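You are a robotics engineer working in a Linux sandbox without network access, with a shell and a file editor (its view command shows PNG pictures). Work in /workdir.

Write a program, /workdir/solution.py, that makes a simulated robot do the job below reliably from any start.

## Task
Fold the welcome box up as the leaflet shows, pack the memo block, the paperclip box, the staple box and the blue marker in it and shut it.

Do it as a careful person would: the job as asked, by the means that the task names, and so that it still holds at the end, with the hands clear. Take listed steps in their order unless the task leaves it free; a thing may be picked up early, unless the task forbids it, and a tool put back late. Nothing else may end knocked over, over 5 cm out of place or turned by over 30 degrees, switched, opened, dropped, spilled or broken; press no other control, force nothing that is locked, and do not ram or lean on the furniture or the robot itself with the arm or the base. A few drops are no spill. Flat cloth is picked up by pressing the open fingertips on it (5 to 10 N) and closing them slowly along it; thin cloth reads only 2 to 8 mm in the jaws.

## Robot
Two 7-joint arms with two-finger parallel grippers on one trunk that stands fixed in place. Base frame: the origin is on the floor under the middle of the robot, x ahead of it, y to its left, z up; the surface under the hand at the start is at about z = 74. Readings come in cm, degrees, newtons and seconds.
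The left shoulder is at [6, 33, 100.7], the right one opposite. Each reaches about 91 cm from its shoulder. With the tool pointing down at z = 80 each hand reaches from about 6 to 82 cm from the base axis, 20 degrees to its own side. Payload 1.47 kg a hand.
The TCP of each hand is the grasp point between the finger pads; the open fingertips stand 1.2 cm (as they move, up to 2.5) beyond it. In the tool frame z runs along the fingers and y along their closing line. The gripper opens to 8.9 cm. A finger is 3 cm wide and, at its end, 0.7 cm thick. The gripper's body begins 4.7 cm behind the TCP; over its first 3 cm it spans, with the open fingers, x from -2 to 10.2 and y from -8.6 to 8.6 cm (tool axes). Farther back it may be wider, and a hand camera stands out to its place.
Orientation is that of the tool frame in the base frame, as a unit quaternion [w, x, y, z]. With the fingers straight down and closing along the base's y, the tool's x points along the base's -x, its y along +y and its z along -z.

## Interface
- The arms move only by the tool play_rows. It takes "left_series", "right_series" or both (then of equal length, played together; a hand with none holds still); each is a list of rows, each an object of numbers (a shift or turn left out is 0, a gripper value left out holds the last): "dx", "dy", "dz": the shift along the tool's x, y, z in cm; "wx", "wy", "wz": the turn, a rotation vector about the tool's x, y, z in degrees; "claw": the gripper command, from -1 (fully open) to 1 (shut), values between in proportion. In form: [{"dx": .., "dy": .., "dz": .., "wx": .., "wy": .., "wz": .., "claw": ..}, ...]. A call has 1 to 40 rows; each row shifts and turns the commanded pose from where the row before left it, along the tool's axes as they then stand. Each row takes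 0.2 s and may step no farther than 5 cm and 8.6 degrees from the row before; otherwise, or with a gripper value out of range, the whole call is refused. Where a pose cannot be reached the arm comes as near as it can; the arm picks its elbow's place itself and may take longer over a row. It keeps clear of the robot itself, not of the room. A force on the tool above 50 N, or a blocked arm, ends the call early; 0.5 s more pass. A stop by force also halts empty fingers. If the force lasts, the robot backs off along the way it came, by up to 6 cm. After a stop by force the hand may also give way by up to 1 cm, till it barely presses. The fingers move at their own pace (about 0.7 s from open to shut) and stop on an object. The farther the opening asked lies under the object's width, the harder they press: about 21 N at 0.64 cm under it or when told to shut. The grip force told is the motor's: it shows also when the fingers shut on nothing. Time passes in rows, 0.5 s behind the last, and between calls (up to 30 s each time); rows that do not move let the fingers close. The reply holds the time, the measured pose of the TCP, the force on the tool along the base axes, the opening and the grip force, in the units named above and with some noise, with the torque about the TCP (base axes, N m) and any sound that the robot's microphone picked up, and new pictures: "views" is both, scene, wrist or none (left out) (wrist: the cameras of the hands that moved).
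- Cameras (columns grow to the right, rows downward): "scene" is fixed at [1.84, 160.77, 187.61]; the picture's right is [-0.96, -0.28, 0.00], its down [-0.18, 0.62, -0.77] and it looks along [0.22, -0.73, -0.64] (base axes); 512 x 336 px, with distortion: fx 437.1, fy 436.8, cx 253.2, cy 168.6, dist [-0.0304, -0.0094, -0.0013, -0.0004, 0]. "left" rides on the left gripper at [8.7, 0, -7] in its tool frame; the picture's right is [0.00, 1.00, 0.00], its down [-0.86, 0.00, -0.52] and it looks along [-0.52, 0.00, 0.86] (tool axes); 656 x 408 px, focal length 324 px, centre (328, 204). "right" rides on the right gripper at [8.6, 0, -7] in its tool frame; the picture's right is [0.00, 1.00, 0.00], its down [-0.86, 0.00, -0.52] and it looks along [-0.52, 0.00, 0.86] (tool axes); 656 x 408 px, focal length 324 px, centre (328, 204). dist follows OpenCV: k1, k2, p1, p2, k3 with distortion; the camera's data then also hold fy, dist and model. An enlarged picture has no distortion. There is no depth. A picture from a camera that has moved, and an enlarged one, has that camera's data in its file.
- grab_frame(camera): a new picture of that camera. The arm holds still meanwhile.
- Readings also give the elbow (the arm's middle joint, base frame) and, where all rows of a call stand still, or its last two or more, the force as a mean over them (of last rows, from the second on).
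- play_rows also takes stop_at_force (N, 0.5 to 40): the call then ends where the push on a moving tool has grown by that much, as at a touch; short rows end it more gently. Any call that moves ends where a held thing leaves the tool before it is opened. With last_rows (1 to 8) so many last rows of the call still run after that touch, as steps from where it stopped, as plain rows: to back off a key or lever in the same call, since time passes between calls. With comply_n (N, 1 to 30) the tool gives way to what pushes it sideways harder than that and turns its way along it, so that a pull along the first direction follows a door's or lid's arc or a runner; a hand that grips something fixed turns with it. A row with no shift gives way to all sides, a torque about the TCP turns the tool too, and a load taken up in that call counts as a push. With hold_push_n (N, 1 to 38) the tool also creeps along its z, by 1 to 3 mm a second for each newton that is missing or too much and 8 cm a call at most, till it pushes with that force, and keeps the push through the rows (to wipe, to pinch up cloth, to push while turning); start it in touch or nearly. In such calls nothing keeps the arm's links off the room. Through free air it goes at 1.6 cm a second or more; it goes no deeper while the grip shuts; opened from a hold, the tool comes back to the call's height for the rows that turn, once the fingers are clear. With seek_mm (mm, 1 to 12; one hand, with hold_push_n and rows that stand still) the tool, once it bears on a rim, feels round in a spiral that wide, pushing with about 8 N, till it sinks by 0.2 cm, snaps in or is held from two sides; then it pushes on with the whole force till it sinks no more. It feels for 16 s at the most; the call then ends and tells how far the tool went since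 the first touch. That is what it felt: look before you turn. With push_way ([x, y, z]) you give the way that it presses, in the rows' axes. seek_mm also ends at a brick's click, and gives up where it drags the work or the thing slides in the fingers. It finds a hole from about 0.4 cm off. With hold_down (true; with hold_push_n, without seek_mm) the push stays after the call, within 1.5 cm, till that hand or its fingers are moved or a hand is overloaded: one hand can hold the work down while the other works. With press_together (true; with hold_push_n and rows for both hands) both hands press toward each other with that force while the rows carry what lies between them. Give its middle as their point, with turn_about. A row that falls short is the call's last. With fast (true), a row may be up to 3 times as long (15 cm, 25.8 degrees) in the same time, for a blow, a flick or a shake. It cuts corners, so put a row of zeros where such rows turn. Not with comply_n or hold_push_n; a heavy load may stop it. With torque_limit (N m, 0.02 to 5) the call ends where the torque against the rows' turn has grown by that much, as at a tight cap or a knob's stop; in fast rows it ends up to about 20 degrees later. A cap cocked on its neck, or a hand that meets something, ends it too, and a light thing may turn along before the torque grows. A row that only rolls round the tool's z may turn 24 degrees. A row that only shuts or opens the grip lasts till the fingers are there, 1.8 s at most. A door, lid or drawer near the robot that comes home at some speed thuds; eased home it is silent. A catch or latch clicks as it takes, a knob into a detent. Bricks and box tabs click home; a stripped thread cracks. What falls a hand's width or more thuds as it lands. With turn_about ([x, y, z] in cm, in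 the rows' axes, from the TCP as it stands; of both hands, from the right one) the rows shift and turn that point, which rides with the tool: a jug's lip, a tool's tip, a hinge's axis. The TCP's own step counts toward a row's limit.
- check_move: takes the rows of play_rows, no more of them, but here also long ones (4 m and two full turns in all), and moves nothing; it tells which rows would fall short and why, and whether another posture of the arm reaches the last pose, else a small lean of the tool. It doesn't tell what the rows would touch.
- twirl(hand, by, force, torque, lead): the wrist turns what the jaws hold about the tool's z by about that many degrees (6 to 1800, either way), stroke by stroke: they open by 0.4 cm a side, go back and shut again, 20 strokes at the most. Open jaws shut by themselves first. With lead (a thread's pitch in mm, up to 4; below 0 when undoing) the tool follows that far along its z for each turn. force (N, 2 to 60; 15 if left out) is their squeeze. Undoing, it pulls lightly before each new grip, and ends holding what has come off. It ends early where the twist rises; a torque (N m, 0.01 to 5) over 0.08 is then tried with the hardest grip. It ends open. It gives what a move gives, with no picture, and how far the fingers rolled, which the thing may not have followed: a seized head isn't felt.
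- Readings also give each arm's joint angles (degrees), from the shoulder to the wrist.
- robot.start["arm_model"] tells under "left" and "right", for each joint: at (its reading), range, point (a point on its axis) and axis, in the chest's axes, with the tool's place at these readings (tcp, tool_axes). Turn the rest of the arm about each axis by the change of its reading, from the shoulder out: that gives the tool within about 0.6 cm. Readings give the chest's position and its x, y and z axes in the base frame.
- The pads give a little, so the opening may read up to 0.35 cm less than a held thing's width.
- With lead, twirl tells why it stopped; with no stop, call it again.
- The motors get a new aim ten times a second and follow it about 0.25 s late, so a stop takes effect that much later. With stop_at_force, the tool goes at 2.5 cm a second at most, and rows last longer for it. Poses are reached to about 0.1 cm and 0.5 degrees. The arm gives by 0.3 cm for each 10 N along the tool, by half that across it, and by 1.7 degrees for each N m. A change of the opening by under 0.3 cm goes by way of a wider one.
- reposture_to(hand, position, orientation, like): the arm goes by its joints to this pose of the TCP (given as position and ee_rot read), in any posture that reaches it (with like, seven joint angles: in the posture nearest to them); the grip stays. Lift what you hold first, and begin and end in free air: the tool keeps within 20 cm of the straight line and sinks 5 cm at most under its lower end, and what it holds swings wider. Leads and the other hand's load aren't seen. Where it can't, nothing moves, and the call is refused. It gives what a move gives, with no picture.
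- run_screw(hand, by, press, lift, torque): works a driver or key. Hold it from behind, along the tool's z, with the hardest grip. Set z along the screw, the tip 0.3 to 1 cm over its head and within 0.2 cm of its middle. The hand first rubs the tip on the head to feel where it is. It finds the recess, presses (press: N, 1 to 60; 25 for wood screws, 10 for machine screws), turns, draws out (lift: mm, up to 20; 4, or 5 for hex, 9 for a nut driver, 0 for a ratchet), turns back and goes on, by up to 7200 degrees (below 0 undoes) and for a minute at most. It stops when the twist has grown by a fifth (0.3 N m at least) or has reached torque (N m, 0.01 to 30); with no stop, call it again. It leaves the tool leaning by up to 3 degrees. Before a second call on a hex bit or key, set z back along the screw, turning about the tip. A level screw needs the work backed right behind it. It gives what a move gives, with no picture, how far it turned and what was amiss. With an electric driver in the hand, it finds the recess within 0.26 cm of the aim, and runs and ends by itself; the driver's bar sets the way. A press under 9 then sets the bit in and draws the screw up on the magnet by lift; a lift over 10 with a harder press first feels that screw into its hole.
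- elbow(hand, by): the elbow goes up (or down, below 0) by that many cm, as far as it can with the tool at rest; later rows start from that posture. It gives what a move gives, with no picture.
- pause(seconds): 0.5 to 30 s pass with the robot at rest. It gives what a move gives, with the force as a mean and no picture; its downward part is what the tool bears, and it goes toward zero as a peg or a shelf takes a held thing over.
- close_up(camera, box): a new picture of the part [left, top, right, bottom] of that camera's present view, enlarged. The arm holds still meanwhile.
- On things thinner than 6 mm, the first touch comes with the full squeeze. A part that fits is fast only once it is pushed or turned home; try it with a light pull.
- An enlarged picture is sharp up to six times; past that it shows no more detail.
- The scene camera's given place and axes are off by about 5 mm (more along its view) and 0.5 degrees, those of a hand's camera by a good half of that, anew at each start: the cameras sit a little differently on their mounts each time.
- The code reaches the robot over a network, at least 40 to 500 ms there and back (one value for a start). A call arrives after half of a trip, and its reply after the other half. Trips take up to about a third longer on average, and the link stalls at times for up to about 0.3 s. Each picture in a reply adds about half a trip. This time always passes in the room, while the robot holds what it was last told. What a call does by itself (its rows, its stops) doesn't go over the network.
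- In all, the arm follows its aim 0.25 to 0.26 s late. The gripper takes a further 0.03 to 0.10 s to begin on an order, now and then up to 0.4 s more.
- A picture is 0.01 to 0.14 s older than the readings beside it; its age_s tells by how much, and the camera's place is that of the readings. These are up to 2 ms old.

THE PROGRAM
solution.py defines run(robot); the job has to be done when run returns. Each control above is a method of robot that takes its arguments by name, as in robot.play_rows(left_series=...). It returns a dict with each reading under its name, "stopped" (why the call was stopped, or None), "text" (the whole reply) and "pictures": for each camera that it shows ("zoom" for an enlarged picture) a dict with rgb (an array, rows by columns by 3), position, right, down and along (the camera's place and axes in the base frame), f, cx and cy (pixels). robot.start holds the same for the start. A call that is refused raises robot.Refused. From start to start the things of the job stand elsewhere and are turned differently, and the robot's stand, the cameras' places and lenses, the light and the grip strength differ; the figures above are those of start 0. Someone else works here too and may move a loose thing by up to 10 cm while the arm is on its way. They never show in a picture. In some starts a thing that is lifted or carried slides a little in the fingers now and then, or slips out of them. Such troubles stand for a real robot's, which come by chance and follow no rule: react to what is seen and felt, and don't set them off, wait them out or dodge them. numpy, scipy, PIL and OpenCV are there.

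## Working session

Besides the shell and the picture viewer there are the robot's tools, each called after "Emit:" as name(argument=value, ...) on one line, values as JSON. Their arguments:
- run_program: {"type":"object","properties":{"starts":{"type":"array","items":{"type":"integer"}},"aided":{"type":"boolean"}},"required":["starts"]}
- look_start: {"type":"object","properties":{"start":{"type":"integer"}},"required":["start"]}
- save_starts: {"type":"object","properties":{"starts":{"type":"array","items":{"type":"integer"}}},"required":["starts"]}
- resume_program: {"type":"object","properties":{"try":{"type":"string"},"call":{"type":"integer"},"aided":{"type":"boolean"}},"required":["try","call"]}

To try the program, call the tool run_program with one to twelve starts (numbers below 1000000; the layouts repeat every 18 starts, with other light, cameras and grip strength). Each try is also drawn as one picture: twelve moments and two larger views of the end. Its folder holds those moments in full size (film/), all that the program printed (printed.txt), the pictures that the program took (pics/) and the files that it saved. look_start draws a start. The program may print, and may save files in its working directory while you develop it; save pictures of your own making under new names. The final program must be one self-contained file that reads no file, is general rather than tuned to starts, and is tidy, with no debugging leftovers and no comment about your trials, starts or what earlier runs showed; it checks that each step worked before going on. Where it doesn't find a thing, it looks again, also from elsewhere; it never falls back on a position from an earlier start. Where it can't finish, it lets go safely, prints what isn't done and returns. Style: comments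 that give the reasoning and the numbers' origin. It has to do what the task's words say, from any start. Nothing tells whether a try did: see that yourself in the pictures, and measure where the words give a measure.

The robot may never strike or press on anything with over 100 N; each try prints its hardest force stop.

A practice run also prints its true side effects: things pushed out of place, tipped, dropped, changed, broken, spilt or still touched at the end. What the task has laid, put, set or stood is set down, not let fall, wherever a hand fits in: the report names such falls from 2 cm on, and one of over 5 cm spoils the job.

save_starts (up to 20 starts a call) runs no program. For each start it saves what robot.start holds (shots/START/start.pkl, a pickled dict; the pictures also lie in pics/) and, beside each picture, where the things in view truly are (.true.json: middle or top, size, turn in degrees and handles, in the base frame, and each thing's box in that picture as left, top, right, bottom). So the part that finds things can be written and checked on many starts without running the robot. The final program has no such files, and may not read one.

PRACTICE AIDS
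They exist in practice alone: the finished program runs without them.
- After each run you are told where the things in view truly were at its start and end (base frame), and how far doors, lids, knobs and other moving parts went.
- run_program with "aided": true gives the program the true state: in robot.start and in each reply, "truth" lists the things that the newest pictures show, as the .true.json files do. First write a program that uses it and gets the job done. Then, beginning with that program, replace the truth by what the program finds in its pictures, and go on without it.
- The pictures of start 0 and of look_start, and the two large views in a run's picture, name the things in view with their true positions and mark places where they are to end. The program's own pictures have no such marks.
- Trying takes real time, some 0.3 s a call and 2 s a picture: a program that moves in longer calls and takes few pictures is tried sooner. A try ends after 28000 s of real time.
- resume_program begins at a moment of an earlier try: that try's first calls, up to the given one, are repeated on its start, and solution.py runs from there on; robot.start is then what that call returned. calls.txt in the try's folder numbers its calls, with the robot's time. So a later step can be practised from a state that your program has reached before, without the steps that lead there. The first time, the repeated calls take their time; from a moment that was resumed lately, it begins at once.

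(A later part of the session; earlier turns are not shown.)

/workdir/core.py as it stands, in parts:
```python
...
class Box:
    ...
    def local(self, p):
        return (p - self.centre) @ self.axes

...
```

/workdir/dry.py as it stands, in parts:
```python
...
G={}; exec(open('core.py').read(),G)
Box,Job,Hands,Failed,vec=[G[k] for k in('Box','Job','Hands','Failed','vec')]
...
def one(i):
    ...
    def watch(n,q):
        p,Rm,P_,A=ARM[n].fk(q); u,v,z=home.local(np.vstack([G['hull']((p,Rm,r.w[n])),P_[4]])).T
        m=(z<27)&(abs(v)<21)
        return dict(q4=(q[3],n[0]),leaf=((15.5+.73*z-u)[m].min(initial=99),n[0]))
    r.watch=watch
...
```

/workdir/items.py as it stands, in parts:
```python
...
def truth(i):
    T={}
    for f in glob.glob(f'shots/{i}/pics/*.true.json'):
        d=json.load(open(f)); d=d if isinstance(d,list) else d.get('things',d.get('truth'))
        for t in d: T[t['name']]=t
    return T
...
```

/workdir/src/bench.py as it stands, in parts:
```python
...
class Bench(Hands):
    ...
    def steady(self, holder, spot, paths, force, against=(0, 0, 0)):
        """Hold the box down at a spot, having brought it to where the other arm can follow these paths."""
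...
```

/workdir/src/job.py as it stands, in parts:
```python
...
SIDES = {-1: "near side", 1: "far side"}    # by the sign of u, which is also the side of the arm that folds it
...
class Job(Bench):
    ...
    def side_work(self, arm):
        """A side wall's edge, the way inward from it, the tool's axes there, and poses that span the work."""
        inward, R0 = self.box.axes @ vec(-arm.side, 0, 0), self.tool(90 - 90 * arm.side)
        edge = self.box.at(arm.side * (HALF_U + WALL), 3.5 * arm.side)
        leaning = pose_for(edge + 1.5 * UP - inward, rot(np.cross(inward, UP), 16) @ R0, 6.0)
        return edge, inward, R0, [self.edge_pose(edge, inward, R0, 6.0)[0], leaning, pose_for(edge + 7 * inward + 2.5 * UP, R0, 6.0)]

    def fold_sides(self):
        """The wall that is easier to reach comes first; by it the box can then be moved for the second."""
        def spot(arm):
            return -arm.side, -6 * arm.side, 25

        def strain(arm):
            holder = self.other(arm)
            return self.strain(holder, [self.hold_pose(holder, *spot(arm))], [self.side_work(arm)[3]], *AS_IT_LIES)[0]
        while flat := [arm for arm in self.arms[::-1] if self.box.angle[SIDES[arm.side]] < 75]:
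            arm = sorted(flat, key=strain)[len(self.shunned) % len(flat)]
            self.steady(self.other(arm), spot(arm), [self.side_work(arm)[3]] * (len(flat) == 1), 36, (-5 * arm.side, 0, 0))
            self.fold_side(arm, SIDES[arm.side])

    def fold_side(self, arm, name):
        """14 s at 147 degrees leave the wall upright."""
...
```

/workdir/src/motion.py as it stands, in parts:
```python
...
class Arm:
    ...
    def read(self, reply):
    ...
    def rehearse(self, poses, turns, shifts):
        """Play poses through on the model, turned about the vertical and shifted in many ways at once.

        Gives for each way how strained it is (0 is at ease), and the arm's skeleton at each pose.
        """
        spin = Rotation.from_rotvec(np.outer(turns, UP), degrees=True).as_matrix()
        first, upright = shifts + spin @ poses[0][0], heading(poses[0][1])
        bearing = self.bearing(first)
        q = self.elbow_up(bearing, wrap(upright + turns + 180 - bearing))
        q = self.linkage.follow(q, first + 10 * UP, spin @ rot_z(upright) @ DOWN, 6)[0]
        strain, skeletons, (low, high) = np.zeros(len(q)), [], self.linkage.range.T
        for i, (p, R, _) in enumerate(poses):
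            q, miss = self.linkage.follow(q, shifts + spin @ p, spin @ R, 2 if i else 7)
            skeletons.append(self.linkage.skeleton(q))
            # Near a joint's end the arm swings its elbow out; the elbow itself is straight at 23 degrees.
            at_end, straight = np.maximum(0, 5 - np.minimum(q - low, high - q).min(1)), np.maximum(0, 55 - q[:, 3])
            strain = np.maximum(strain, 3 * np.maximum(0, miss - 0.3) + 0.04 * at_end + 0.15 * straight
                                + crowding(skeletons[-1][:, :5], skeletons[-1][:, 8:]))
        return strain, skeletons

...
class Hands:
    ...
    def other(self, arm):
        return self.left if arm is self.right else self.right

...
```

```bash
            ("near side", "far side", "near front ear", "far front ear"), 90)}

    def raise_front(self):
        """Bring the front wall up against the ears; it springs back to about 47 degrees."""
        box, arm = self.box, self.right
        self.go(arm, raised(self.front_poses()[0], 8), self.front_poses())
        inward = box.axes[:, 1]
        pose = self.swing_up(arm, "front wall", box.at(0, -INNER_END), inward, self.tool(90), 10.5, 4.5, 3.5)[2]
        self.move(arm, *[pose(a, 16) for a in (50, 55, 60, 65, 70)], *[pose(a, 16, 8.5) for a in (76, 82, 88, 94)])
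        self.rest(5)
        self.shift(arm, -10 * inward, step=1.5)
        self.shift(arm, 6 * UP)
        box.angle["front wall"] = 47

    def roll_front(self, again):
        """Set the wall upright and roll its upper part over the ears, down into the box."""
        arm = self.right
        if again:
            # The strip has sprung open as a hook, and leans outward: take it between the fingers.
            p, R, opening = self.roll_pose(75)
            start = p - 4 * self.box.axes[:, 1], R, opening
            self.move(arm, raised(start, 6), start, step=2)
        else:
            self.move(arm, self.upright_pose(30))
            self.move(arm, *map(self.upright_pose, range(35, 86, 5)), self.roll_pose(0), step=1)
        self.loose, self.heard = ["front wall", "wall top", "inner wall"], ""
        self.box.angle.update({"front wall": 55, "wall top": 50, "inner wall": 25})
        self.move(arm, *map(self.roll_pose, (75, 90) if again else (10, 20, 30, 40, 50, 60, 75, 90)), step=0.4, turn=3)
        self.move(arm, *map(self.roll_pose, (105, 120, 135, 150)), step=0.3, turn=2)

    def latch_front(self):
        """Pinch the two layers together, then press on the rim till both tabs click into their slots."""
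        def jaws(width, z=0.45):
            return self.inner_finger(-9.3 + width, z, 0, width)
        arm, R = self.right, self.tool(180)
        self.move(arm, jaws(3.1, 1.2), jaws(3.1), step=0.3, turn=3)
        self.move(arm, *[jaws(width) for width in (2.6, 2.2, 1.8, 1.4, 1.0) for _ in range(3)])
        self.pinch(arm, "inner wall")
        rim = vec(*arm.pos[:2], TABLE + RIM)
        self.grip(arm, 2.5)
        self.move(arm, pose_for(rim + UP, R, 2.5), *[pose_for(rim + UP, R, 0)] * 3)
        for u in (0, -5.3, 5.3):
            if self.heard.count("click") < 2:
                self.move(arm, *[pose_for(rim + self.box.axes @ vec(u, 0, z), R, 0) for z in (1, 0.4)])
                self.press(arm, -36 * UP, 12)
                self.shift(arm, 2.5 * UP)
        require("click" in self.heard, "the tabs haven't clicked home")

    # ------------------------------------------------------------ back wall, wings and flap

    def flap_pose(self, wall, lid, flap, opening=0.0):
        """The fingers across the flap from its free edge, with their tips 1.8 cm from its crease."""
        F, t = self.box.posed({"back wall": wall, "lid": lid, "flap": flap}).frame("flap")
        R = F @ np.c_[(1, 0, 0), (0, 0, 1), (0, -1, 0)]
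        return pose_for(t + F @ vec(0, LID_END + 1.8, CARD / 2), R, CARD)[:2] + (opening,)

    def take_flap(self):
        """The right hand tips the box by its front wall, which lifts the flap off the table for the left hand to take."""
        def grasp():
            return pose_for(box.at(0, -8.8, 0.7), self.tool(180), 1)[:2] + (4,)

        def tipped(pose):
            edge, tilt = box.at(0, -HALF_V - CARD / 2), rot(box.axes[:, 0], 12)
            return edge + tilt @ (pose[0] - edge), tilt @ pose[1], pose[2]

        def at_flap():
            # The back wall and the lid each sag by 2 degrees. The hand comes 18 degrees steeper, to clear the table.
            return tipped(self.flap_pose(wall - 2, -2, 18, 6.0))
        box, arm, holder, wall = self.box, self.left, self.right, self.box.angle["back wall"]
        self.leave(arm)
        self.hop(holder, grasp())
        self.move(holder, raised(grasp(), 6), grasp())
        self.pinch(holder, "front wall")
        path = [backed(self.flap_pose(8, 0, 18), 7), *[self.flap_pose(a, 14, 0) for a in (4, 45, 88)]]
        self.carry(holder, self.best_place(holder, [holder.pose, self.hold_pose(holder, *IN_MIDDLE)], [path]))
        self.go(arm, raised(backed(at_flap(), 7), 6), [backed(at_flap(), 6), at_flap(), self.flap_pose(45, 14, 0)])
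        level = holder.pose
        require(self.move(holder, tipped(level), turn=2, carrying=True), "the box slipped from the fingers")
        self.move(arm, backed(at_flap(), 6))
        self.move(arm, at_flap(), step=2)
        self.grip(arm, 2)
        self.move(holder, level, turn=2)
        self.grip(holder, 4)
        self.move(arm, self.flap_pose(wall + 4, 20, 4, 2.0), step=1)
        self.pinch(arm, "flap")

    def raise_back(self):
        """Pull the lid up by its flap, keeping it taut so that the bend goes into the back wall's crease and not the lid's."""
        box, arm, holder = self.box, self.left, self.right
        if box.angle["back wall"] >= 25:
            return
        self.take_flap()
        self.loose = ["back wall"]
        # The box hangs by its flap now, so no picture is fitted until it is pressed flat again.
        pose = self.hold_pose(holder, *IN_MIDDLE)
        self.leave(holder)
        self.travel(holder, self.station(holder), raised(pose, 8), [pose])
        self.hold(holder, IN_MIDDLE, 30)
        for low, high in pairwise(np.linspace(box.angle["back wall"] + 4, 88, 4)):
            first = self.flap_pose(low, 14, 0)
            slack = (first[0] - arm.p) @ first[1][:, 2]
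            path = [backed(self.flap_pose(a, 14, 0), slack) for a in np.linspace(low, high, 13)]
            require(self.move(arm, *path, push=-8 * arm.R[:, 2], carrying=True), "the flap slipped from the fingers")
        self.rest(8)
        self.move(arm, *[self.flap_pose(wall, lid, 0) for wall, lid in np.linspace((86, 12), (54, 4), 10)])
        self.grip(arm, 5)
        self.move(arm, backed(arm.pose, 6))
        self.leave(arm)
        box.angle["lid"] = -1.1
        self.check(arm, "back wall", 37, 25)

    @staticmethod
    def on_panel(box, name, s, slant, point, opening, finger=0):
        """The fingers along a panel, pointing at the lid's hinge and slanting toward its middle from side s."""
        F, t = box.frame(name)
        z, x = vec(-s * sin(slant), -cos(slant), 0), vec(-s * cos(slant), sin(slant), 0)
        R = F @ np.c_[x, np.cross(z, x), z]
        return pose_for(t + F @ point, R, opening, x=1.5, finger=finger * np.sign(R[:, 1] @ F[:, 2]))

    def fold_wing(self, s):
        """Twist the wing up between the fingers; then, as the hand has no room for more, squeeze it onto the lid."""
        def twist(fold, opening=0.0):
            return self.on_panel(box.posed({name: fold}), name, s, 22, vec(s * (WING_U + 2.2), 28.4, CARD / 2), CARD)[:2] + (opening,)

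        def squeeze(fold):
            """One finger on the wing's outside, r from its crease; at the end the other backs the lid."""
            r = np.interp(fold, (75, 125), (2.7, 3.1))
            inward, depth = -r * cos(fold) - 0.15 * sin(fold), r * sin(fold) - 0.15 * cos(fold)
            opening = depth + np.interp(fold, (100, 135, 163), (2.5, 0.25, -0.05))
            return self.on_panel(box, "lid", s, 33, vec(s * (WING_U - inward), 28.3, CARD / 2 + depth), opening, finger=1)

        def poses():
            return [backed(twist(begun, 7.5), 9), twist(begun, 7.5), twist(60), twist(125), twist(60), squeeze(50), squeeze(163)]
        box, arm, name = self.box, self.left, "far wing" if s > 0 else "near wing"
        begun = box.angle[name]
        if begun >= 85:
            return
        self.steady(self.right, IN_MIDDLE, [poses()], 30)
        self.go(arm, poses()[0], poses()[1:])
        self.loose = [name]
        self.move(arm, backed(twist(begun, 7.5), 8), twist(begun, 7.5), step=2)
        self.pinch(arm, name)
        self.move(arm, *map(twist, np.arange(begun, 127, 5)))
        self.rest(2)
        self.move(arm, *map(twist, range(125, 69, -5)))
        self.grip(arm, 2.5)
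        self.move(arm, backed(twist(70, 2.5), 5), step=1.5)
        self.move(arm, backed(squeeze(50), 5), squeeze(50), step=2)
        self.move(arm, *map(squeeze, np.linspace(50, 163, 13)[1:]), squeeze(163), step=0.4)
        self.rest(8)
        self.move(arm, *map(squeeze, range(150, 74, -15)), step=0.5)
        self.move(arm, backed(squeeze(75), 7), step=2)
        self.leave(arm)
        box.angle["back wall"] -= 2
        self.check(arm, name, 96, 85)

    def fold_flap(self):
        """8 s at 128 degrees leave 75; the rest is done as the flap is tucked in."""
        def pose(fold, opening=0.0):
            return self.flap_pose(box.angle["back wall"], box.angle["lid"], fold, opening)

        def poses():
            return [backed(pose(begun, 7.5), 8), pose(begun, 7.5), pose(60), pose(128)]
        box, arm = self.box, self.left
        begun = box.angle["flap"]
        if begun >= 65:
            return
        self.steady(self.right, ON_RIM, [poses()], 20)
        self.go(arm, poses()[0], poses()[1:])
        self.loose = ["flap"]
        self.move(arm, pose(begun, 7.5), step=2)
        self.pinch(arm, "flap")
        self.move(arm, *map(pose, np.linspace(begun, 128, 33)))
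        self.rest(8)
        self.move(arm, *map(pose, range(128, 74, -4)))
        self.grip(arm, 4)
        self.move(arm, backed(arm.pose, 6))
        self.leave(arm)
        self.check(arm, "flap", 75, 65)

    # ------------------------------------------------------------ packing

    def grasp_pose(self, item, centre, yaw, opening):
        """Upright on a thing; shut, the fingertips are 0.25 cm above the tray's floor.

        The camera is on the side away from the shoulder, where the last joint has room both ways.
        """
        ways = [rot_z(yaw + 90 * item.across + side) @ DOWN for side in (-90, 90)]
        R = max(ways, key=lambda R: R[:, 0] @ rot_z(-45) @ (centre - self.right.shoulder))
        return pose_for(centre + 0.65 * UP, R, item.span)[0], R, opening

    def place_pose(self, item):
        return self.grasp_pose(item, self.box.at(*item.spot[:2]), self.box.yaw + item.spot[2], 0)

    def in_place(self, item):
        return (np.linalg.norm(self.box.local(item.centre)[:2] - item.spot[:2]) < 1.1
                and abs(sin(item.yaw - self.box.yaw - item.spot[2])) < sin(12))

    def ready_to_pack(self, items):
        self.bring(self.right, [self.place_pose(item) for item in items])
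        self.leave(self.right)
        self.see(self.right)

    def find(self, item):
        """Look for a thing from where the hand is, then all round from over the tray's side and over the box."""
        arm, middle = self.right, self.home.at(0, -20)
        if item.find(self.look(arm), middle, 45):
            return
        for point, roll in product((self.home.at(0, -32, 31), self.box.at(0, -6, 31)), (0, 120, -120)):
            if not self.aloft(arm):
                self.move(arm, arm.upright_at(arm.handy(point)))
            self.reposture(arm, arm.handy(point), roll)
            if item.find(self.look(arm), middle, 45):
                return
        raise Failed(f"the {item.name} is nowhere to be seen")

    def hover_over(self, item):
        """Stand over a thing and see it from there; gives the pose to grasp it in."""
        arm = self.right
        for _ in range(3):
            centre, yaw = item.centre, item.yaw
            p, R, opening = grasp = self.grasp_pose(item, centre, yaw, item.span + 1.3)
            via = arm.handy(p + 28 * UP)
            self.move(arm, arm.upright_at(via))
            self.travel(arm, via, raised(grasp, 8), [grasp])
            require(item.find(self.look(arm), centre, 14), f"the {item.name} isn't where it was")
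            turn = wrap(2 * (item.yaw - yaw)) / 2
            if np.linalg.norm(item.centre - centre) < 2 and abs(turn) < 20:
                return p + item.centre - centre, rot_z(turn) @ R, opening
        raise Failed(f"the pictures of the {item.name} disagree")

    def swing(self, arm, place):
        """The way to above a place in the box: low, but over the walls, and first away from the leaflet.

        The hand turns the way that keeps the last joint off its end.
        """
        def roll(p, R):
            return wrap(heading(R) + 180 - arm.bearing(p))
        turn = roll(*place[:2]) - roll(arm.p, arm.R) + arm.bearing(place[0]) - arm.bearing(arm.p)
        way, u, path = place[0] - arm.p, self.box.axes[:, 0], []
        early = min(0, way @ u) * u
        for s in np.linspace(0, 1, 21):
            p = arm.p + min(1, s / 0.3) * early + s * (way - early)
            # Half the box and half the marker come to 16.6 cm.
            p[2] = place[0][2] + (6.5 if abs(self.box.local(p)[:2]).max() < 18.5 else 3)
            path.append((p, rot_z(s * turn) @ arm.R, place[2]))
        return path

    def pack(self, item):
        arm = self.right
        self.find(item)
        if self.in_place(item):
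            return
        grasp = self.hover_over(item)
        if self.in_place(item):
            return
        self.move(arm, raised(grasp, 6))
        # A finger that lands on something stops the hand; the jaws may still reach the thing from there.
        if not self.move(arm, grasp, step=0.4, stop_at_force=4):
            self.shift(arm, 0.5 * UP)
        self.grip(arm, 0)
        require(abs(arm.width - item.span) < 0.5, f"the fingers missed the {item.name}")
        place = self.place_pose(item)
        carried = self.move(arm, *self.swing(arm, place), raised(place, 2.5), step=2, carrying=True)
        require(carried and arm.width > item.span - 0.5, f"the {item.name} slipped from the fingers")
        # It may have slid in the fingers, so it is set down by feel.
        self.move(arm, raised(place, -0.3), step=0.15, stop_at_force=3, carrying=True)
        self.grip(arm, item.span + 0.8)
        self.shift(arm, 10 * UP)
        require(item.find(self.look(arm), self.box.centre, 14) and self.in_place(item), f"the {item.name} doesn't lie in its place")

    # ------------------------------------------------------------ shutting

    def push_pose(self, wall, lid, r=2.3, off=0.0):
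        """The shut fingers on the lid's outside, r from its hinge; their slant keeps the hand off the table and the lid."""
        F, t = self.box.posed({"back wall": wall, "lid": lid}).frame("lid")
        slant = np.interp(wall + lid, (40, 62, 118, 180), (25, 40, 60, 105))
        R = self.tool(180, wall + lid - slant - 90)
        return pose_for(t + F @ vec(0, LID_START + r, -off - 0.65 * abs(cos(slant))), R, 0)

    def tuck_pose(self, lid, flap):
        """One fingertip on the lid and one on the flap, either side of their crease."""
        box = self.box.posed({"back wall": 87, "lid": lid, "flap": flap})
        (F, t), (G, s) = box.frame("lid"), box.frame("flap")
        upper, lower = t + F @ vec(0, LID_END - 2.6, 0), s + G @ vec(0, LID_END + 2.2, 0)
        x, y = box.axes[:, 0], unit(upper - lower)
        return pose_for((upper + lower) / 2, np.c_[x, -y, -np.cross(x, y)], np.linalg.norm(upper - lower))

    def shut(self):
        box = self.box
        if box.angle["back wall"] + box.angle["lid"] < 160:
            self.push_lid()
            self.tuck()
        elif box.angle["back wall"] + box.angle["lid"] < 175:
            self.go(self.right, self.lid_pose(11), [self.lid_pose(5.5)])
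            self.move(self.right, self.lid_pose(5.5), step=0.4, stop_at_force=15)
        self.lift(self.right)
        for arm in self.arms:
            self.leave(arm)
        box.angle.update({"back wall": 88, "lid": 91, "flap": 88})
        self.see(self.right)
        require(box.angle["back wall"] + box.angle["lid"] >= 175, "the lid isn't down")

    def push_lid(self):
        """The left hand lifts the lid by its far end, slides down to its hinge, and pushes it over to 140 degrees in all."""
        def start():
            return vec(min(box.angle["back wall"], 40), min(box.angle["lid"], 0), 15.5)

        def poses():
            return [backed(self.push_pose(*start(), 2), 7), self.push_pose(50, 12), self.push_pose(88, 28), self.push_pose(89, 86)]
        box, arm = self.box, self.left
        self.steady(self.right, ON_RIM, [poses()], 20)
        self.go(arm, raised(poses()[0], 12), poses())
        self.loose = ["back wall", "lid"]
        self.move(arm, poses()[0], self.push_pose(*start(), 2), step=2)
        # Back wall, lid and r. The lid's angle runs ahead by about 10 degrees, as the finger gives.
        stages = [start(), (47, 17, 15.5), (52, 12, 2.3), (88, 28, 2.3), (89, 42, 2.3), (89, 52, 2.3), (89, 60, 2.3)]
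        for before, after in pairwise(stages):
            path = [self.push_pose(*stage) for stage in np.linspace(before, after, 7)[1:]]
            self.move(arm, *path, step=0.4 if before[2] < 3 else 1, turn=4)
            require(np.linalg.norm(arm.force) < 22, "the lid has jammed")

    def lid_pose(self, z):
        """The right hand's inner finger on the lid near its front edge."""
        R = self.tool(180, 12)
        return pose_for(self.box.at(0, -5.6, z), R, 6, finger=np.sign(R[2, 1]))

    def tuck(self):
        """The right hand bends the flap in behind the front wall while both hands bring the lid down."""
        left, right, front = self.left, self.right, -self.box.axes[:, 1]
        start, off = self.tuck_pose(57, 70), backed(right.pose, 3)
        self.held = None
        self.move(right, off, (off[0] + 5 * front + 3 * UP, self.tool(180, 30), start[2]),
                  (backed(start, 5)[0] + 5 * front, self.tool(180, 15), start[2]), backed(start, 4))
        self.move(right, start, *[self.tuck_pose(62, flap) for flap in (80, 90, 100, 110, 118)], step=0.4)
        for lid in (68, 74, 79, 82.5):
            self.move(left, self.push_pose(89, lid + 3), step=0.4, turn=3)
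            self.move(right, self.tuck_pose(lid, 118), step=0.4, turn=3)
            require(np.linalg.norm(right.force) < 15, "the flap has jammed")
        # The flap's edge is behind the rim now, and the finger in front of it makes way.
        self.move(right, self.lid_pose(7.9), step=0.4, turn=3)
        self.move(left, self.push_pose(90, 92), step=0.4, turn=3)
        self.move(right, self.lid_pose(5.5), step=0.4)
        self.shift(left, 5 * UP, step=1)
        self.shift(right, 5 * UP, step=1)

    # ------------------------------------------------------------ the whole

    def attempt(self, step, *arguments):
        """Do a step, in up to five goes. Before a new go both hands draw back and the box is looked for anew."""
        self.shunned = []
        for go in range(5):
            try:
                if go and self.home:
                    self.survey(14, 30)
                step(*arguments)
                self.loose = []
                return True
            except (Failed, self.robot.Refused) as trouble:
                print(f"Trouble: {trouble}.")
                if isinstance(trouble, OutOfReach):
                    self.shunned.append(self.box.posed())
                self.let_go()
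        return False

    def plan(self):
        """The leaflet's steps in their order. The second round of packing only acts on what has been shifted since the first."""
        items = packing_list()
        return [("find the blank", self.calibrate), ("fold the side walls", self.fold_sides),
                ("fold the back ears", self.fold_ears, self.left), ("fold the front ears", self.fold_ears, self.right),
                ("fold the front wall", self.fold_front), ("raise the back wall", self.raise_back),
                ("fold the far wing", self.fold_wing, 1), ("fold the near wing", self.fold_wing, -1),
                ("fold the flap", self.fold_flap), ("set the box for packing", self.ready_to_pack, items),
                *[(f"{verb} the {item.name}", self.pack, item) for verb in ("pack", "check") for item in items],
                ("shut the box", self.shut)]


def run(robot):
    job = Job(robot)
    plan = job.plan()
    for i, (_, *step) in enumerate(plan):
        if not job.attempt(*step):
            print("Not done: " + "; ".join(title for title, *_ in plan[i:]) + ".")
            return
    print("The box is folded, packed and shut.")
E
sed -i 's/^from itertools import product/from itertools import pairwise, product/' src/motion.py
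python3 - <<'E'
s=open('/workdir/src/bench.py').read()
s=s.replace('''            for action in (lambda: self.grip''','''            # Only the things to pack are this thick. They are set down first.
            if arm.opening == 0 and arm.width > 1.6:
                with suppress(Failed):
                    self.shift(arm, -8 * UP, step=0.3, stop_at_force=3)
            for action in (lambda: self.grip''')
open('/workdir/src/bench.py','w').write(s)
E
cat > src/dev.py <<'E'


# ---- dev only
import pickle,time,traceback
TN={'left side':'near side','right side':'far side','lid flap':'flap','left lid wing':'near wing','right lid wing':'far wing','left front ear':'near front ear','left back ear':'near back ear','right front ear':'far front ear','right back ear':'far back ear'}
_out=open('out.txt','w')
def P(*a): print(*a,file=_out,flush=True)
np.set_printoptions(suppress=True,precision=2,linewidth=200)
class Spy:
    def __init__(s,robot):
        s._r=robot; s.start=robot.start; s.Refused=robot.Refused; s.log=[]; s.n=0; s.tag=''; s.truth={}; s.seen={}; s.snaps={}
        if 'arm_model' not in s.start: s.start=dict(pickle.load(open('/workdir/shots/0/start.pkl','rb')),**s.start)
    def __getattr__(s,name):
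        f=getattr(s._r,name)
        def g(**kw):
            s.n+=1
            try: r=f(**kw)
            except s.Refused as e:
                P('   refused',s.n,name,str(e)[:150]); s.log.append(dict(n=s.n,name=name,tag=s.tag,kw=kw,r={'text':str(e)})); raise
            if r.get('pictures'):
                for t in r.get('truth') or []:
                    n=t['name'].replace('welcome box ',''); n=TN.get(n,n); s.truth[n]=t; s.seen[n]=s.n
            s.log.append(dict(n=s.n,name=name,tag=s.tag,kw=kw,r=r))
            if r.get('stopped') and 'stop_at_force' not in kw and 'held thing' not in r['stopped']: P('   !',s.n,r['stopped'][:150])
            if name=='check_move':
                if 'fall short' in r['text']: P('   check',s.n,r['text'][:170])
            else:
                for w in ("heard","short by"):
                    if w in r['text']: P('   *',s.n,r['text'][max(0,r['text'].index(w)-40*(w!='heard')):][:120].replace('\n',' '))
            return r
        return g
    def save(s): pickle.dump(s.log,open('log.pkl','wb')); pickle.dump(s.snaps,open('snaps.pkl','wb'))
SH=lambda n:n.split()[0][0]+'wing' if 'wing' in n else ''.join(w[0] for w in n.split()).upper() if ' ' in n else n
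import sys as _sys
def caller():
    f=_sys._getframe(2); o=[]
    while f and f.f_code.co_name!='attempt':
        if f.f_code.co_name not in('see','adopt'): o.append(f.f_code.co_name)
        f=f.f_back
    return '<'.join(o[:3])
_fit=fit
def fit(views,box,loose=()):
    global SUP
    r=_fit(views,box,loose); SUP=[support([v],box) for v in views]; return r
class DevJob(Job):
    def adopt(s,views,box):
        r=s.robot; r.snaps['fit',r.n]=(box.posed(),list(s.loose),len(views)); ok=super().adopt(views,box); T=r.truth; m=f"{r.n} {caller()} "+'/'.join(f'{a}:{b:.2f}' for a,b in SUP)
        if 'welcome box' in T:
            t=T['welcome box']; tb=Box((*t['centre'][:2],74),t['yaw']); m+=f" err{tb.local(box.centre)[:2]} {box.yaw-t['yaw']:.1f}"+(f" TILT{t['tilt']}" if t['tilt'] else '')
            for n in PANELS:
                if n in T and 'now' in T[n] and r.seen[n]>r.n-12 and (n in s.loose or abs(box.angle[n]-T[n]['now'])>(1.5 if n in('lid','back wall') else 6)): m+=f" {SH(n)}={box.angle[n]:.0f}({T[n]['now']:.0f})"
        else: m+=f" {box.centre[:2]} {box.yaw:.1f}"+''.join(f" {SH(n)}={box.angle[n]:.0f}" for n in s.loose)
        P(m+('' if ok else ' REJECTED')); return ok
    def best_place(s,*a):
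        b=super().best_place(*a)
        if b is not s.box: P('  place',s.box.local(b.centre)[:2],round(b.yaw-s.box.yaw),'home',s.home.local(b.centre)[:2],round(b.yaw-s.home.yaw))
        return b
    def in_place(s,it):
        ok=super().in_place(it); t=s.robot.truth.get(it.name)
        P('  ',s.robot.n,it.name,np.array(it.dbg),s.box.local(it.centre)[:2],round(wrap(2*(it.yaw-s.box.yaw))/2),ok,*(['err',(it.centre-vec(*t['centre']))[:2],'z',t['centre'][2]] if t else [])); return ok
    def let_go(s):
        P('TROUBLE',s.robot.n,_sys.exc_info()[1],'|',[f.name for f in traceback.extract_tb(_sys.exc_info()[2])][1:]); super().let_go()
    def snap(s,i):
        s.robot.snaps[s.robot.n]=dict(step=i,box=vars(s.box.posed()),home=s.home and vars(s.home),held=s.held and (s.held[0].name,s.held[1]),locked=s.locked,mounts=[a.mount.copy() for a in s.arms],opening=[a.opening for a in s.arms])
def run(robot):
    robot=Spy(robot); job=DevJob(robot); plan=job.plan(); first=0; t0=time.time()
    if RESUME:
        S=pickle.load(open(f'/workdir/runs/{RESUME[0]}/snaps.pkl','rb'))[RESUME[1]]; first=S['step']; mk=lambda d:Box(d['centre'],d['yaw'],d['angle'])
        job.box=mk(S['box']); job.home=mk(S['home']); job.locked=S['locked']; job.held=S['held'] and (getattr(job,S['held'][0]),S['held'][1]); robot.n=RESUME[1]
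        for a,m,o in zip(job.arms,S['mounts'],S['opening']): a.mount[:]=m; a.opening=o
    try:
        HOOK(job)
        for i,(title,*step) in list(enumerate(plan))[first:LAST]:
            job.snap(i); P(f'== {robot.n} {title} [{time.time()-t0:.0f}s]')
            if not job.attempt(*step): print('Not done:',title); P('GAVE UP'); break
            if i==0: P('  mounts',*[a.mount for a in job.arms],job.box.centre,round(job.box.yaw,1))
        else: print('done'); P('DONE',robot.n,round(time.time()-t0))
    except Exception: P(traceback.format_exc()); print('EXC')
    finally:
        for k,v in robot.snaps.items():
            if isinstance(k,tuple): robot.snaps[k]=(vars(v[0]),*v[1:])
        robot.save()
RESUME=None; LAST=99
def HOOK(job): pass
E
cat > mk.sh <<'E'
#!/bin/bash
# mk.sh final | mk.sh [extra python] : builds solution.py
cd /workdir; cat src/motion.py src/blank.py src/sight.py src/things.py src/bench.py src/job.py > core.py
if [ "$1" = final ]; then cp core.py solution.py; else (cat core.py src/dev.py; echo "$1") > solution.py; fi
python3 -c "import ast;ast.parse(open('/workdir/solution.py').read())"
E
./mk.sh; python3 --version; python3 -m pyflakes core.py 2>&1 | head; wc core.py
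python3 - <<'E'
s=open('/workdir/dry.py').read()
a=s.index('G={}'); b=s.index('    def watch')
s=s[:a]+'''G={}; exec(open('core.py').read(),G)
Box,Job,Hands,Failed,vec=[G[k] for k in('Box','Job','Hands','Failed','vec')]
G['require']=lambda c,m: None
def one(i):
    r=Fake(i%18); T=IT.truth(i%18); b=T['welcome box']; msgs=[]
    rng=np.random.default_rng(i); jit=(i>=18)*rng.uniform(-1,1,3)*[3,4,5]
    def find(it,view,near,reach):
        if it.centre is None: t=T[it.name]; it.centre=vec(*t['centre'][:2],74); it.yaw=t['yaw']+90
        return True
    G['Item'].find=find; G['refine']=lambda *a:0; G['support']=lambda *a:(100,1); G['search']=lambda *a:0
    class J(Job):
        def look(s,arm): return None
        def adopt(s,views,box):
            if s.home is None: s.box.centre=vec(b['centre'][0]+jit[0],b['centre'][1]+jit[1],74); s.box.yaw=b['yaw']+jit[2]
            s.box.angle.update(s.locked); return True
        def best_place(s,*a):
            p=super().best_place(*a)
            if p is not s.box: r.stat.setdefault(r.phase,{}).setdefault('pl',(0,[]))[1].append(np.r_[s.box.local(p.centre)[:2],p.yaw-s.box.yaw].round().astype(int).tolist())
            return p
        def pack(s,it):
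            super().pack(it); it.centre=s.box.at(*it.spot[:2]); it.yaw=s.box.yaw+it.spot[2]
        def fold_side(s,arm,name): r.phase=name; super().fold_side(arm,name)
        def let_go(s): msgs.append((r.phase,str(sys.exc_info()[1]))); super().let_go()
    j=J(r); L,R,box=j.left,j.right,j.box; home=Box((b['centre'][0]+jit[0],b['centre'][1]+jit[1],74),b['yaw']+jit[2])
    G['print']=lambda *a:0
'''+s[b:].replace('j.home','home')
a=s.index("    try:\n"); b=s.index("    o=[]")
s=s[:a]+'''    for title,*step in j.plan():
        ph(title.replace('fold the ','').replace('raise the back wall','raise back').replace('pack the ',''))
        if not j.attempt(*step): err='FAILED '+title; break
'''+s[b:].replace(" for m in msgs[-2:] if err or V)"," for m in msgs[-3:])")
open('/workdir/dry.py','w').write(s)
E
export OMP_NUM_THREADS=1; time python3 dry.py -v 8 15
```

```text
Python 3.13.15
python3.13: No module named pyflakes
 1583 10467 81288 core.py
8 [38. 22.] -20 t=771  | far side: leaf=-3.2l@31 [[-2, 2, 25]] | back ears:  [[2, 2, -5]] | front ears:  [[-2, 0, -25]] | front wall: err=-2.6r@151 | raise back:  [[0, -4, 15]] | far wing:  [[0, -4, 10]] | flap:  [[2, 0, 0]]
15 [57. 22.] 1 t=768  | near side:  [[-5, 0, 0]] | front ears:  [[2, 4, -5]] | raise back:  [[0, -4, 10]] | far wing:  [[1, -2, 20]] | near wing:  [[0, 0, -10]] | set the box for packing:  [[-3, -8, -10]]
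real	0m9.382s
user	0m17.742s
sys	0m0.231s
```

```bash
cd /workdir; export OMP_NUM_THREADS=1; time python3 dry.py 0:36 | cut -c1-260
```

```text
0 [38. 30.] 23 t=759  | far side: leaf=-3.2l@31
1 [46. 18.] 3 t=737  | 
2 [40. 21.] -7 t=752  | 
3 [40.  9.] 13 t=778  | far side: leaf=-3.2l@31
4 [46. 22.] 10 t=756  | 
5 [43. 22.] -8 t=744  | 
6 [46.  6.] 15 t=775  | far side: leaf=-3.2l@31
7 [49.  7.] 17 t=773  | 
8 [38. 22.] -20 t=771  | far side: leaf=-3.2l@31 [[-2, 2, 25]] | front wall: err=-2.6r@151
9 [39. 11.] 12 t=765  | far side: leaf=-3.2l@31 [[2, 0, 0]]
10 [41. 16.] -6 t=761  | 
11 [41. 20.] -17 t=765  | 
12 [49. 20.] -8 t=752  | 
13 [41. -1.] 12 t=766  | far side: leaf=-3.2l@31
14 [46. 22.] -11 t=760  | 
15 [57. 22.] 1 t=768  | 
16 [51. 28.] 1 t=766  | 
17 [48. 29.] -7 t=751  | 
18 [37. 32.] 21 t=758  | far side: leaf=-3.2l@31
19 [45. 22.] 1 t=746  | 
20 [39. 21.] -11 t=744  | far side: err=-0.3l@43 leaf=-3.2l@31
21 [42. 10.] 15 t=769  | 
22 [45. 20.] 6 t=756  | 
23 [44. 24.] -12 t=756  | 
24 [44.  5.] 16 t=780  | far side: leaf=-3.2l@31 [[1, 2, 0]]
25 [47.  3.] 14 t=783  | far side: leaf=-3.2l@31 [[1, 2, 0]]
26 [38. 19.] -24 t=762  | far side: leaf=-3.2l@31 [[0, 2, 15]]
27 [40. 10.] 8 t=762  | 
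28 [43. 19.] -3 t=762  | 
29 [38. 20.] -17 t=773  | far side: leaf=-3.2l@31 [[1, 0, 5]] | front wall: err=-1.0r@143
30 [47. 20.] -12 t=760  | staple box: leaf=-9.6r@292
31 [44. -4.] 14 t=774  | far side: leaf=-3.2l@31 [[-1, 0, 0]]
32 [43. 23.] -12 t=751  | 
33 [56. 22.] 5 t=776  | far wing: q4=32.5l@216 [[1, -2, 20]]
34 [48. 31.] -2 t=752  | 
35 [47. 29.] -3 t=759  | 
real	2m46.320s
user	5m26.979s
sys	0m1.750s
```

```bash
cd /workdir; python3 - <<'E'
s=open('src/job.py').read()
a=s.index('        """The wall that is easier'); b=s.index('            self.fold_side(arm, SIDES')
s=s[:a]+'''        """The near wall comes first if it can be reached, as the far one is close to the leaflet; by it the box can then be moved."""
        while flat := [arm for arm in (self.right, self.left) if self.box.angle[SIDES[arm.side]] < 75]:
            arm = flat[len(self.shunned) % len(flat)]
            paths = [self.side_work(arm)[3]] if len(flat) == 1 else []
            self.steady(self.other(arm), (-arm.side, -6 * arm.side, 25), paths, 36, (-5 * arm.side, 0, 0))
'''+s[b:]
open('src/job.py','w').write(s)
s=open('dry.py').read()
s=s.replace("u,v,z=home.local(np.vstack([G['hull']((p,Rm,r.w[n])),P_[4]])).T\n        m=(z<27)&(abs(v)<21)\n        return dict(q4=(q[3],n[0]),leaf=((15.5+.73*z-u)[m].min(initial=99),n[0]))",
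"u,v,z=LF.local(np.vstack([G['hull']((p,Rm,r.w[n])),P_[4]])).T\n        return dict(q4=(q[3],n[0]),leaf=(np.max([(-9.65+.73*z-u)*.81,abs(v)-21,z-26.5],0).min(),n[0]))")
s=s.replace("    def watch","    lf=[t for k,t in T.items() if 'leaflet' in k][0]; LF=Box((*lf['centre'][:2],74),lf['yaw']+90); LF.centre=LF.centre+vec(*jit[:2],0)\n    def watch").replace('leaf=0,','leaf=2,')
open('dry.py','w').write(s)
E
./mk.sh; export OMP_NUM_THREADS=1; python3 dry.py 0:18 26 29| cut -c1-260;  TR="front wall" python3 dry.py 8 | cut -c1-200
```

```text
8 [38. 22.] -20 t=756  | front wall: err=-1.0r@140
126 play_r ['move', 'press', 'hold'] l [-3.  6.  3.] [-10.   4.   9. 150.  30.  41.  38.] r [-11.  -2.  11.] [  50.   22.   18.  120.  -26.   16. -155.]
127 play_r ['move', 'hold', 'steady'] l [-3.  6.  3.] [-10.   3.   9. 150.  30.  40.  38.] r [-11.  -2.  11.] [  50.   22.   18.  120.  -26.   16. -155.]
128 play_r ['move', 'hold', 'steady'] l [-3.  6.  3.] [-10.   3.   9. 151.  31.  40.  38.] r [-11.  -2.  11.] [  50.   22.   18.  120.  -26.   16. -155.]
129 play_r ['move', 'leave', 'go'] l [-3.  6.  3.] [-10.   3.   9. 151.  31.  40.  38.] r [ -5. -15.  33.] [ -22.    1.   85.  100.   -2.   80. -175.]
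130 repost ['reposture', 'travel', 'go'] l [-3.  6.  3.] [-10.   3.   9. 151.  31.  40.  38.] r [ -5. -15.  33.] [ 62.  -0.  -0. 100.   0.  80. 160.]
131 play_r ['move', 'travel', 'go'] l [-3.  6.  3.] [-10.   3.   9. 151.  31.  40.  38.] r [ -5. -18.  10.] [ 61.   6.  -0. 132.   0.  42. 171.]
132 play_r ['move', 'pry', 'swing_up'] l [-3.  6.  3.] [-10.   3.   9. 151.  31.  40.  38.] r [ -5. -18.   3.] [ 61.  16.  -0. 134.   0.  30. 171.]
133 play_r ['move', 'press', 'pry'] l [-3.  6.  3.] [-10.   3.   9. 151.  31.  40.  38.] r [ -5. -18.   3.] [ 61.  16.  -0. 134.   0.  30. 171.]
134 play_r ['move', 'pry', 'swing_up'] l [-3.  6.  3.] [-10.   3.   9. 151.  31.  40.  38.] r [ -5. -18.   3.] [ 61.  17.  -0. 133.   0.  30. 171.]
135 play_r ['move', 'pry', 'swing_up'] l [-3.  6.  3.] [-10.   3.   9. 151.  31.  40.  38.] r [ -5. -17.   3.] [104.  26. -43. 128.  28.  38. 156.]
136 play_r ['move', 'swing_up', 'raise_front'] l [-3.  6.  3.] [-10.   3.   9. 151.  31.  40.  38.] r [ -5. -14.   9.] [110.  13. -46. 138.  28.  19. 155.]
137 play_r ['move', 'raise_front', 'fold_front'] l [-3.  6.  3.] [-10.   3.   9. 151.  31.  40.  38.] r [-4. -7. 11.] [103.  23. -42. 120.  32.  29. 154.]
138 pause ['rest', 'raise_front', 'fold_front'] l [-3.  6.  3.] [-10.   3.   9. 151.  31.  40.  38.] r [-4. -7. 11.] [103.  23. -42. 120.  32.  29. 154.]
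139 play_r ['move', 'shift', 'raise_front'] l [-3.  6.  3.] [-10.   3.   9. 151.  31.  40.  38.] r [ -5. -17.  11.] [119.   3. -57. 143.  10.  19. 168.]
140 play_r ['move', 'shift', 'raise_front'] l [-3.  6.  3.] [-10.   3.   9. 151.  31.  40.  38.] r [ -5. -17.  17.] [ 54.  -6.   7. 140.   4.  30. 173.]
141 play_r ['move', 'leave', 'go'] l [-3.  6.  3.] [-10.   3.   9. 151.  31.  40.  38.] r [ -5. -15.  33.] [-14.  -2.  74. 101.   2.  80. 175.]
142 repost ['reposture', 'travel', 'go'] l [-3.  6.  3.] [-10.   3.   9. 151.  31.  40.  38.] r [ -5. -15.  33.] [ 62.  -0.  -0. 100.   0.  80.  87.]
143 play_r ['move', 'travel', 'go'] l [-3.  6.  3.] [-10.   3.   9. 151.  31.  40.  38.] r [ -5. -19.  14.] [ 62.  -6.  -1. 145.   2.  27.  84.]
144 play_r ['move', 'roll_front', 'fold_front'] l [-3.  6.  3.] [-10.   3.   9. 151.  31.  40.  38.] r [ -5. -19.   5.] [ 62.   8.  -0. 148.   5.   9.  81.]
145 play_r ['move', 'roll_front', 'fold_front'] l [-3.  6.  3.] [-10.   3.   9. 151.  31.  40.  38.] r [-4. -9.  8.] [ 32.  28.  32. 147.   9. -42.  69.]
146 play_r ['move', 'roll_front', 'fold_front'] l [-3.  6.  3.] [-10.   3.   9. 151.  31.  40.  38.] r [-4. -4.  6.] [ 76.  26. -13. 121.  24.  13.  68.]
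147 play_r ['move', 'roll_front', 'fold_front'] l [-3.  6.  3.] [-10.   3.   9. 151.  31.  40.  38.] r [-4. -4.  5.] [ 79.  34. -19. 104.  16.  40.  76.]
148 play_r ['move', 'latch_front', 'fold_front'] l [-3.  6.  3.] [-10.   3.   9. 151.  31.  40.  38.] r [-4. -4.  3.] [ 78.  39. -18.  98.  16.  46.  77.]
149 play_r ['move', 'latch_front', 'fold_front'] l [-3.  6.  3.] [-10.   3.   9. 151.  31.  40.  38.] r [-4. -5.  3.] [ 78.  37. -18. 101.  16.  44.  77.]
150 play_r ['move', 'grip', 'pinch'] l [-3.  6.  3.] [-10.   3.   9. 151.  31.  40.  38.] r [-4. -5.  3.] [ 78.  37. -18. 101.  16.  44.  77.]
151 play_r ['move', 'grip', 'latch_front'] l [-3.  6.  3.] [-10.   3.   9. 151.  31.  40.  38.] r [-4. -5.  3.] [ 78.  37. -18. 101.  16.  44.  77.]
152 play_r ['move', 'latch_front', 'fold_front'] l [-3.  6.  3.] [-10.   3.   9. 151.  31.  40.  38.] r [-4. -5.  9.] [ 79.  32. -20. 100.  13.  51.  78.]multiprocessing.pool.RemoteTraceback: 
"""
Traceback (most recent call last):
  File "/workdir/dry.py", line 30, in one
    lf=[t for k,t in T.items() if 'leaflet' in k][0]; LF=Box((*lf['centre'][:2],74),lf['yaw']+90); LF.centre=LF.centre+vec(*jit[:2],0)
       ~~~~~~~~~~~~~~~~~~~~~~~~~~~~~~~~~~~~~~~~~~^^^
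IndexError: list index out of range
"""

The above exception was the direct cause of the following exception:

Traceback (most recent call last):
  File "/workdir/dry.py", line 57, in <module>
    for o in p.imap(one,L): print(o,flush=True)
             ~~~~~~^^^^^^^
IndexError: list index out of range
```

```bash
cd /workdir; sed -i 's/np.maximum(0, 5 - np.minimum(q - low, high - q).min(1))/np.maximum(0, 10 - np.minimum(q - low, high - q).min(1))/' src/motion.py; ./mk.sh
python3 - <<'E'
import items as IT
for i in range(18): print(i,[ (k,t['centre'],t['yaw']) for k,t in IT.truth(i).items() if 'leaf' in k])
E
cat items.py | head -12
```

```text
0 []
1 []
2 [('welcome box leaflet', [70.0, 21.6, 87.3], -90.0)]
3 [('welcome box leaflet', [67.3, 15.6, 87.3], -89.0)]
4 []
5 [('welcome box leaflet', [70.9, 21.0, 87.3], -89.0)]
6 []
7 []
8 [('welcome box leaflet', [69.7, 10.9, 87.3], -107.0)]
9 [('welcome box leaflet', [69.2, 15.3, 87.3], -86.0)]
10 [('welcome box leaflet', [67.3, 18.1, 87.3], -96.0)]
11 [('welcome box leaflet', [68.8, 9.1, 87.3], -103.0)]
12 []
13 []
14 []
15 []
16 []
17 []
import json,glob,numpy as np
def truth(i):
    T={}
    for f in glob.glob(f'shots/{i}/pics/*.true.json'):
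        d=json.load(open(f)); d=d if isinstance(d,list) else d.get('things',d.get('truth'))
        for t in d: T[t['name']]=t
    return T
N=['memo block','paperclip box','staple box','blue marker']
def rect(t,n=40):
    a=np.radians(t['yaw']); X=np.array([np.cos(a),np.sin(a)]); Y=np.array([-X[1],X[0]]); s=np.array(t['size'][:2])/2; c=np.array(t['centre'][:2])
    k=np.linspace(-1,1,n)[:,None]
    return c,X,Y,s,np.vstack([c+k*s[0]*X+e*s[1]*Y for e in(-1,1)]+[c+k*s[1]*Y+e*s[0]*X for e in(-1,1)])
```

Emit:
run_program(starts=[15,8], aided=true)

```text
start 15: the program ran to its end; ended at 985 s after 525 calls; force stops 0; side effects: none; picture: runs/053_start15/film.png
truly, at the start (base frame, cm): welcome box middle [56.7, 21.8, 74.1], turned 1.0 degrees; memo block middle [61.3, -23.2, 75.3], turned -45.0 degrees; welcome box inside top [56.7, 22.0, 74.3], turned 1.0 degrees; paperclip box middle [57.4, -14.2, 75.4], turned -129.0 degrees; staple box middle [52.5, -20.1, 75.3], turned -136.0 degrees; blue marker middle [68.0, -28.9, 75.3], turned 139.0 degrees; welcome box left front ear middle [44.8, 9.7, 74.1], turned to -0.0 degrees (shut 90.0, open 0.0); welcome box front wall middle [57.0, 10.1, 74.1], turned to -0.0 degrees (shut 90.0, open 0.0); welcome box wall top middle [57.1, 7.2, 74.1], turned to -0.0 degrees (shut 90.0, open 0.0); welcome box inner wall middle [57.2, 4.3, 74.1], turned to -0.0 degrees (shut 90.0, open 0.0); welcome box left side middle [44.5, 21.5, 74.1], turned to 0.0 degrees (shut 90.0, open 0.0); stationery tray middle [61.0, -22.8, 74.7], turned -133.0 degrees; blue marker cap middle [64.8, -32.5, 75.3], turned 139.0 degrees; welcome box right front ear middle [69.2, 10.3, 74.1], turned to -0.0 degrees (shut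 90.0, open 0.0); welcome box left back ear middle [44.3, 33.2, 74.1], turned to 0.0 degrees (shut 90.0, open 0.0); welcome box right side middle [69.0, 22.1, 74.1], turned to 0.0 degrees (shut 90.0, open 0.0)
truly, at the end (base frame, cm): welcome box wall top middle [54.5, 2.7, 79.2], turned to 91.1 degrees (shut 90.0, open 0.0); welcome box lid flap middle [54.4, 3.5, 77.3], turned to 87.7 degrees (shut 90.0, open 0.0); welcome box front wall middle [54.5, 2.4, 76.7], turned to 89.4 degrees (shut 90.0, open 0.0); welcome box inner wall middle [54.4, 3.1, 76.7], turned to 88.1 degrees (shut 90.0, open 0.0); welcome box lid middle [53.2, 12.2, 79.3], turned to 91.9 degrees (shut 90.0, open 0.0); welcome box back wall middle [52.1, 20.7, 76.7], turned to 87.5 degrees (shut 90.0, open 0.0); stationery tray middle [61.0, -22.8, 74.7], turned -133.0 degrees; welcome box left lid wing middle [44.3, 10.7, 77.3], turned to 93.9 degrees (shut 90.0, open 0.0); welcome box left side middle [43.7, 10.2, 76.7], turned to 89.7 degrees (shut 90.0, open 0.0); welcome box right side middle [62.9, 12.8, 76.7], turned to 89.7 degrees (shut 90.0, open 0.0); welcome box leaflet middle [82.9, 21.5, 87.3], turned -83.0 degrees
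truly, parts that move: welcome box left front ear turns from 90 (shut) to 0 (open) degrees: -0 at the start, -28.1 to 159.2 on the way, 89.6 at the end; welcome box front wall turns from 90 (shut) to 0 (open) degrees: -0 at the start, -0 to 90.6 on the way, 89.4 at the end; welcome box wall top turns from 90 (shut) to 0 (open) degrees: -0 at the start, -0 to 97.4 on the way, 91.1 at the end; welcome box inner wall turns from 90 (shut) to 0 (open) degrees: -0 at the start, -0 to 109.4 on the way, 88.1 at the end; welcome box left side turns from 90 (shut) to 0 (open) degrees: 0 at the start, 0 to 146.9 on the way, 89.7 at the end; welcome box right front ear turns from 90 (shut) to 0 (open) degrees: -0 at the start, -58.5 to 160.8 on the way, 89.6 at the end; welcome box left back ear turns from 90 (shut) to 0 (open) degrees: 0 at the start, -28.1 to 159.3 on the way, 89.4 at the end; welcome box right side turns from 90 (shut) to 0 (open) degrees: 0 at the start, 0 to 154.7 on the way, 89.7 at the end
done

start 8: the program ran to its end; ended at 1009 s after 602 calls; force stops 0; side effects: none; picture: runs/053_start8/film.png
truly, at the start (base frame, cm): welcome box middle [38.3, 21.5, 74.1], turned -20.0 degrees; memo block middle [34.6, -21.5, 75.3], turned -128.0 degrees; welcome box inside top [38.3, 21.6, 74.3], turned -20.0 degrees; paperclip box middle [42.9, -16.4, 75.4], turned 148.0 degrees; staple box middle [36.4, -12.4, 75.3], turned 141.0 degrees; blue marker middle [29.8, -28.8, 75.3], turned 57.0 degrees; welcome box right side middle [49.8, 17.3, 74.1], turned to 0.0 degrees (shut 90.0, open 0.0); welcome box right front ear middle [45.8, 6.3, 74.1], turned to -0.0 degrees (shut 90.0, open 0.0); welcome box front wall middle [34.3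, 10.4, 74.1], turned to -0.0 degrees (shut 90.0, open 0.0); welcome box wall top middle [33.3, 7.7, 74.1], turned to -0.0 degrees (shut 90.0, open 0.0); welcome box leaflet middle [69.7, 10.9, 87.3], turned -107.0 degrees; welcome box inner wall middle [32.3, 5.1, 74.1], turned to -0.0 degrees (shut 90.0, open 0.0); stationery tray middle [34.8, -21.1, 74.7], turned 144.0 degrees; blue marker cap middle [25.8, -26.2, 75.3], turned 57.0 degrees; welcome box right back ear middle [53.7, 28.3, 74.1], turned to 0.0 degrees (shut 90.0, open 0.0); welcome box back wall middle [42.2, 32.5, 74.1], turned to -0.0 degrees (shut 90.0, open 0.0)
truly, at the end (base frame, cm): welcome box wall top middle [40.1, 15.4, 79.2], turned to 91.2 degrees (shut 90.0, open 0.0); welcome box lid flap middle [39.9, 16.2, 77.2], turned to 87.3 degrees (shut 90.0, open 0.0); welcome box front wall middle [40.2, 15.0, 76.7], turned to 89.4 degrees (shut 90.0, open 0.0); welcome box inner wall middle [40.0, 15.7, 76.7], turned to 88.0 degrees (shut 90.0, open 0.0); welcome box lid middle [37.6, 24.6, 79.3], turned to 92.3 degrees (shut 90.0, open 0.0); welcome box left lid wing middle [29.0, 22.0, 77.3], turned to 96.1 degrees (shut 90.0, open 0.0); welcome box left side middle [28.4, 21.4, 76.7], turned to 89.4 degrees (shut 90.0, open 0.0); welcome box leaflet middle [69.7, 10.9, 87.3], turned -107.0 degrees; welcome box right side middle [47.1, 26.4, 76.7], turned to 91.1 degrees (shut 90.0, open 0.0); welcome box back wall middle [35.4, 32.9, 76.7], turned to 87.5 degrees (shut 90.0, open 0.0); stationery tray middle [34.9, -21.1, 74.7], turned 144.0 degrees
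truly, parts that move: welcome box right side turns from 90 (shut) to 0 (open) degrees: 0 at the start, 0 to 154.2 on the way, 91.1 at the end; welcome box right front ear turns from 90 (shut) to 0 (open) degrees: -0 at the start, -57.1 to 159.2 on the way, 89.6 at the end; welcome box front wall turns from 90 (shut) to 0 (open) degrees: -0 at the start, -0 to 90.7 on the way, 89.4 at the end; welcome box wall top turns from 90 (shut) to 0 (open) degrees: -0 at the start, -0 to 98.1 on the way, 91.2 at the end; welcome box inner wall turns from 90 (shut) to 0 (open) degrees: -0 at the start, -0 to 109.9 on the way, 88 at the end; welcome box right back ear turns from 90 (shut) to 0 (open) degrees: 0 at the start, -57 to 159.8 on the way, 89.5 at the end; welcome box back wall turns from 90 (shut) to 0 (open) degrees: -0 at the start, -0.1 to 90.7 on the way, 87.5 at the end; welcome box left side turns from 90 (shut) to 0 (open) degrees: 0 at the start, 0 to 140.2 on the way, 89.4 at the end
Trouble: the right arm can't reach its work.
Trouble: the right arm can't reach its work.
Trouble: the right arm can't reach its work.
done
```

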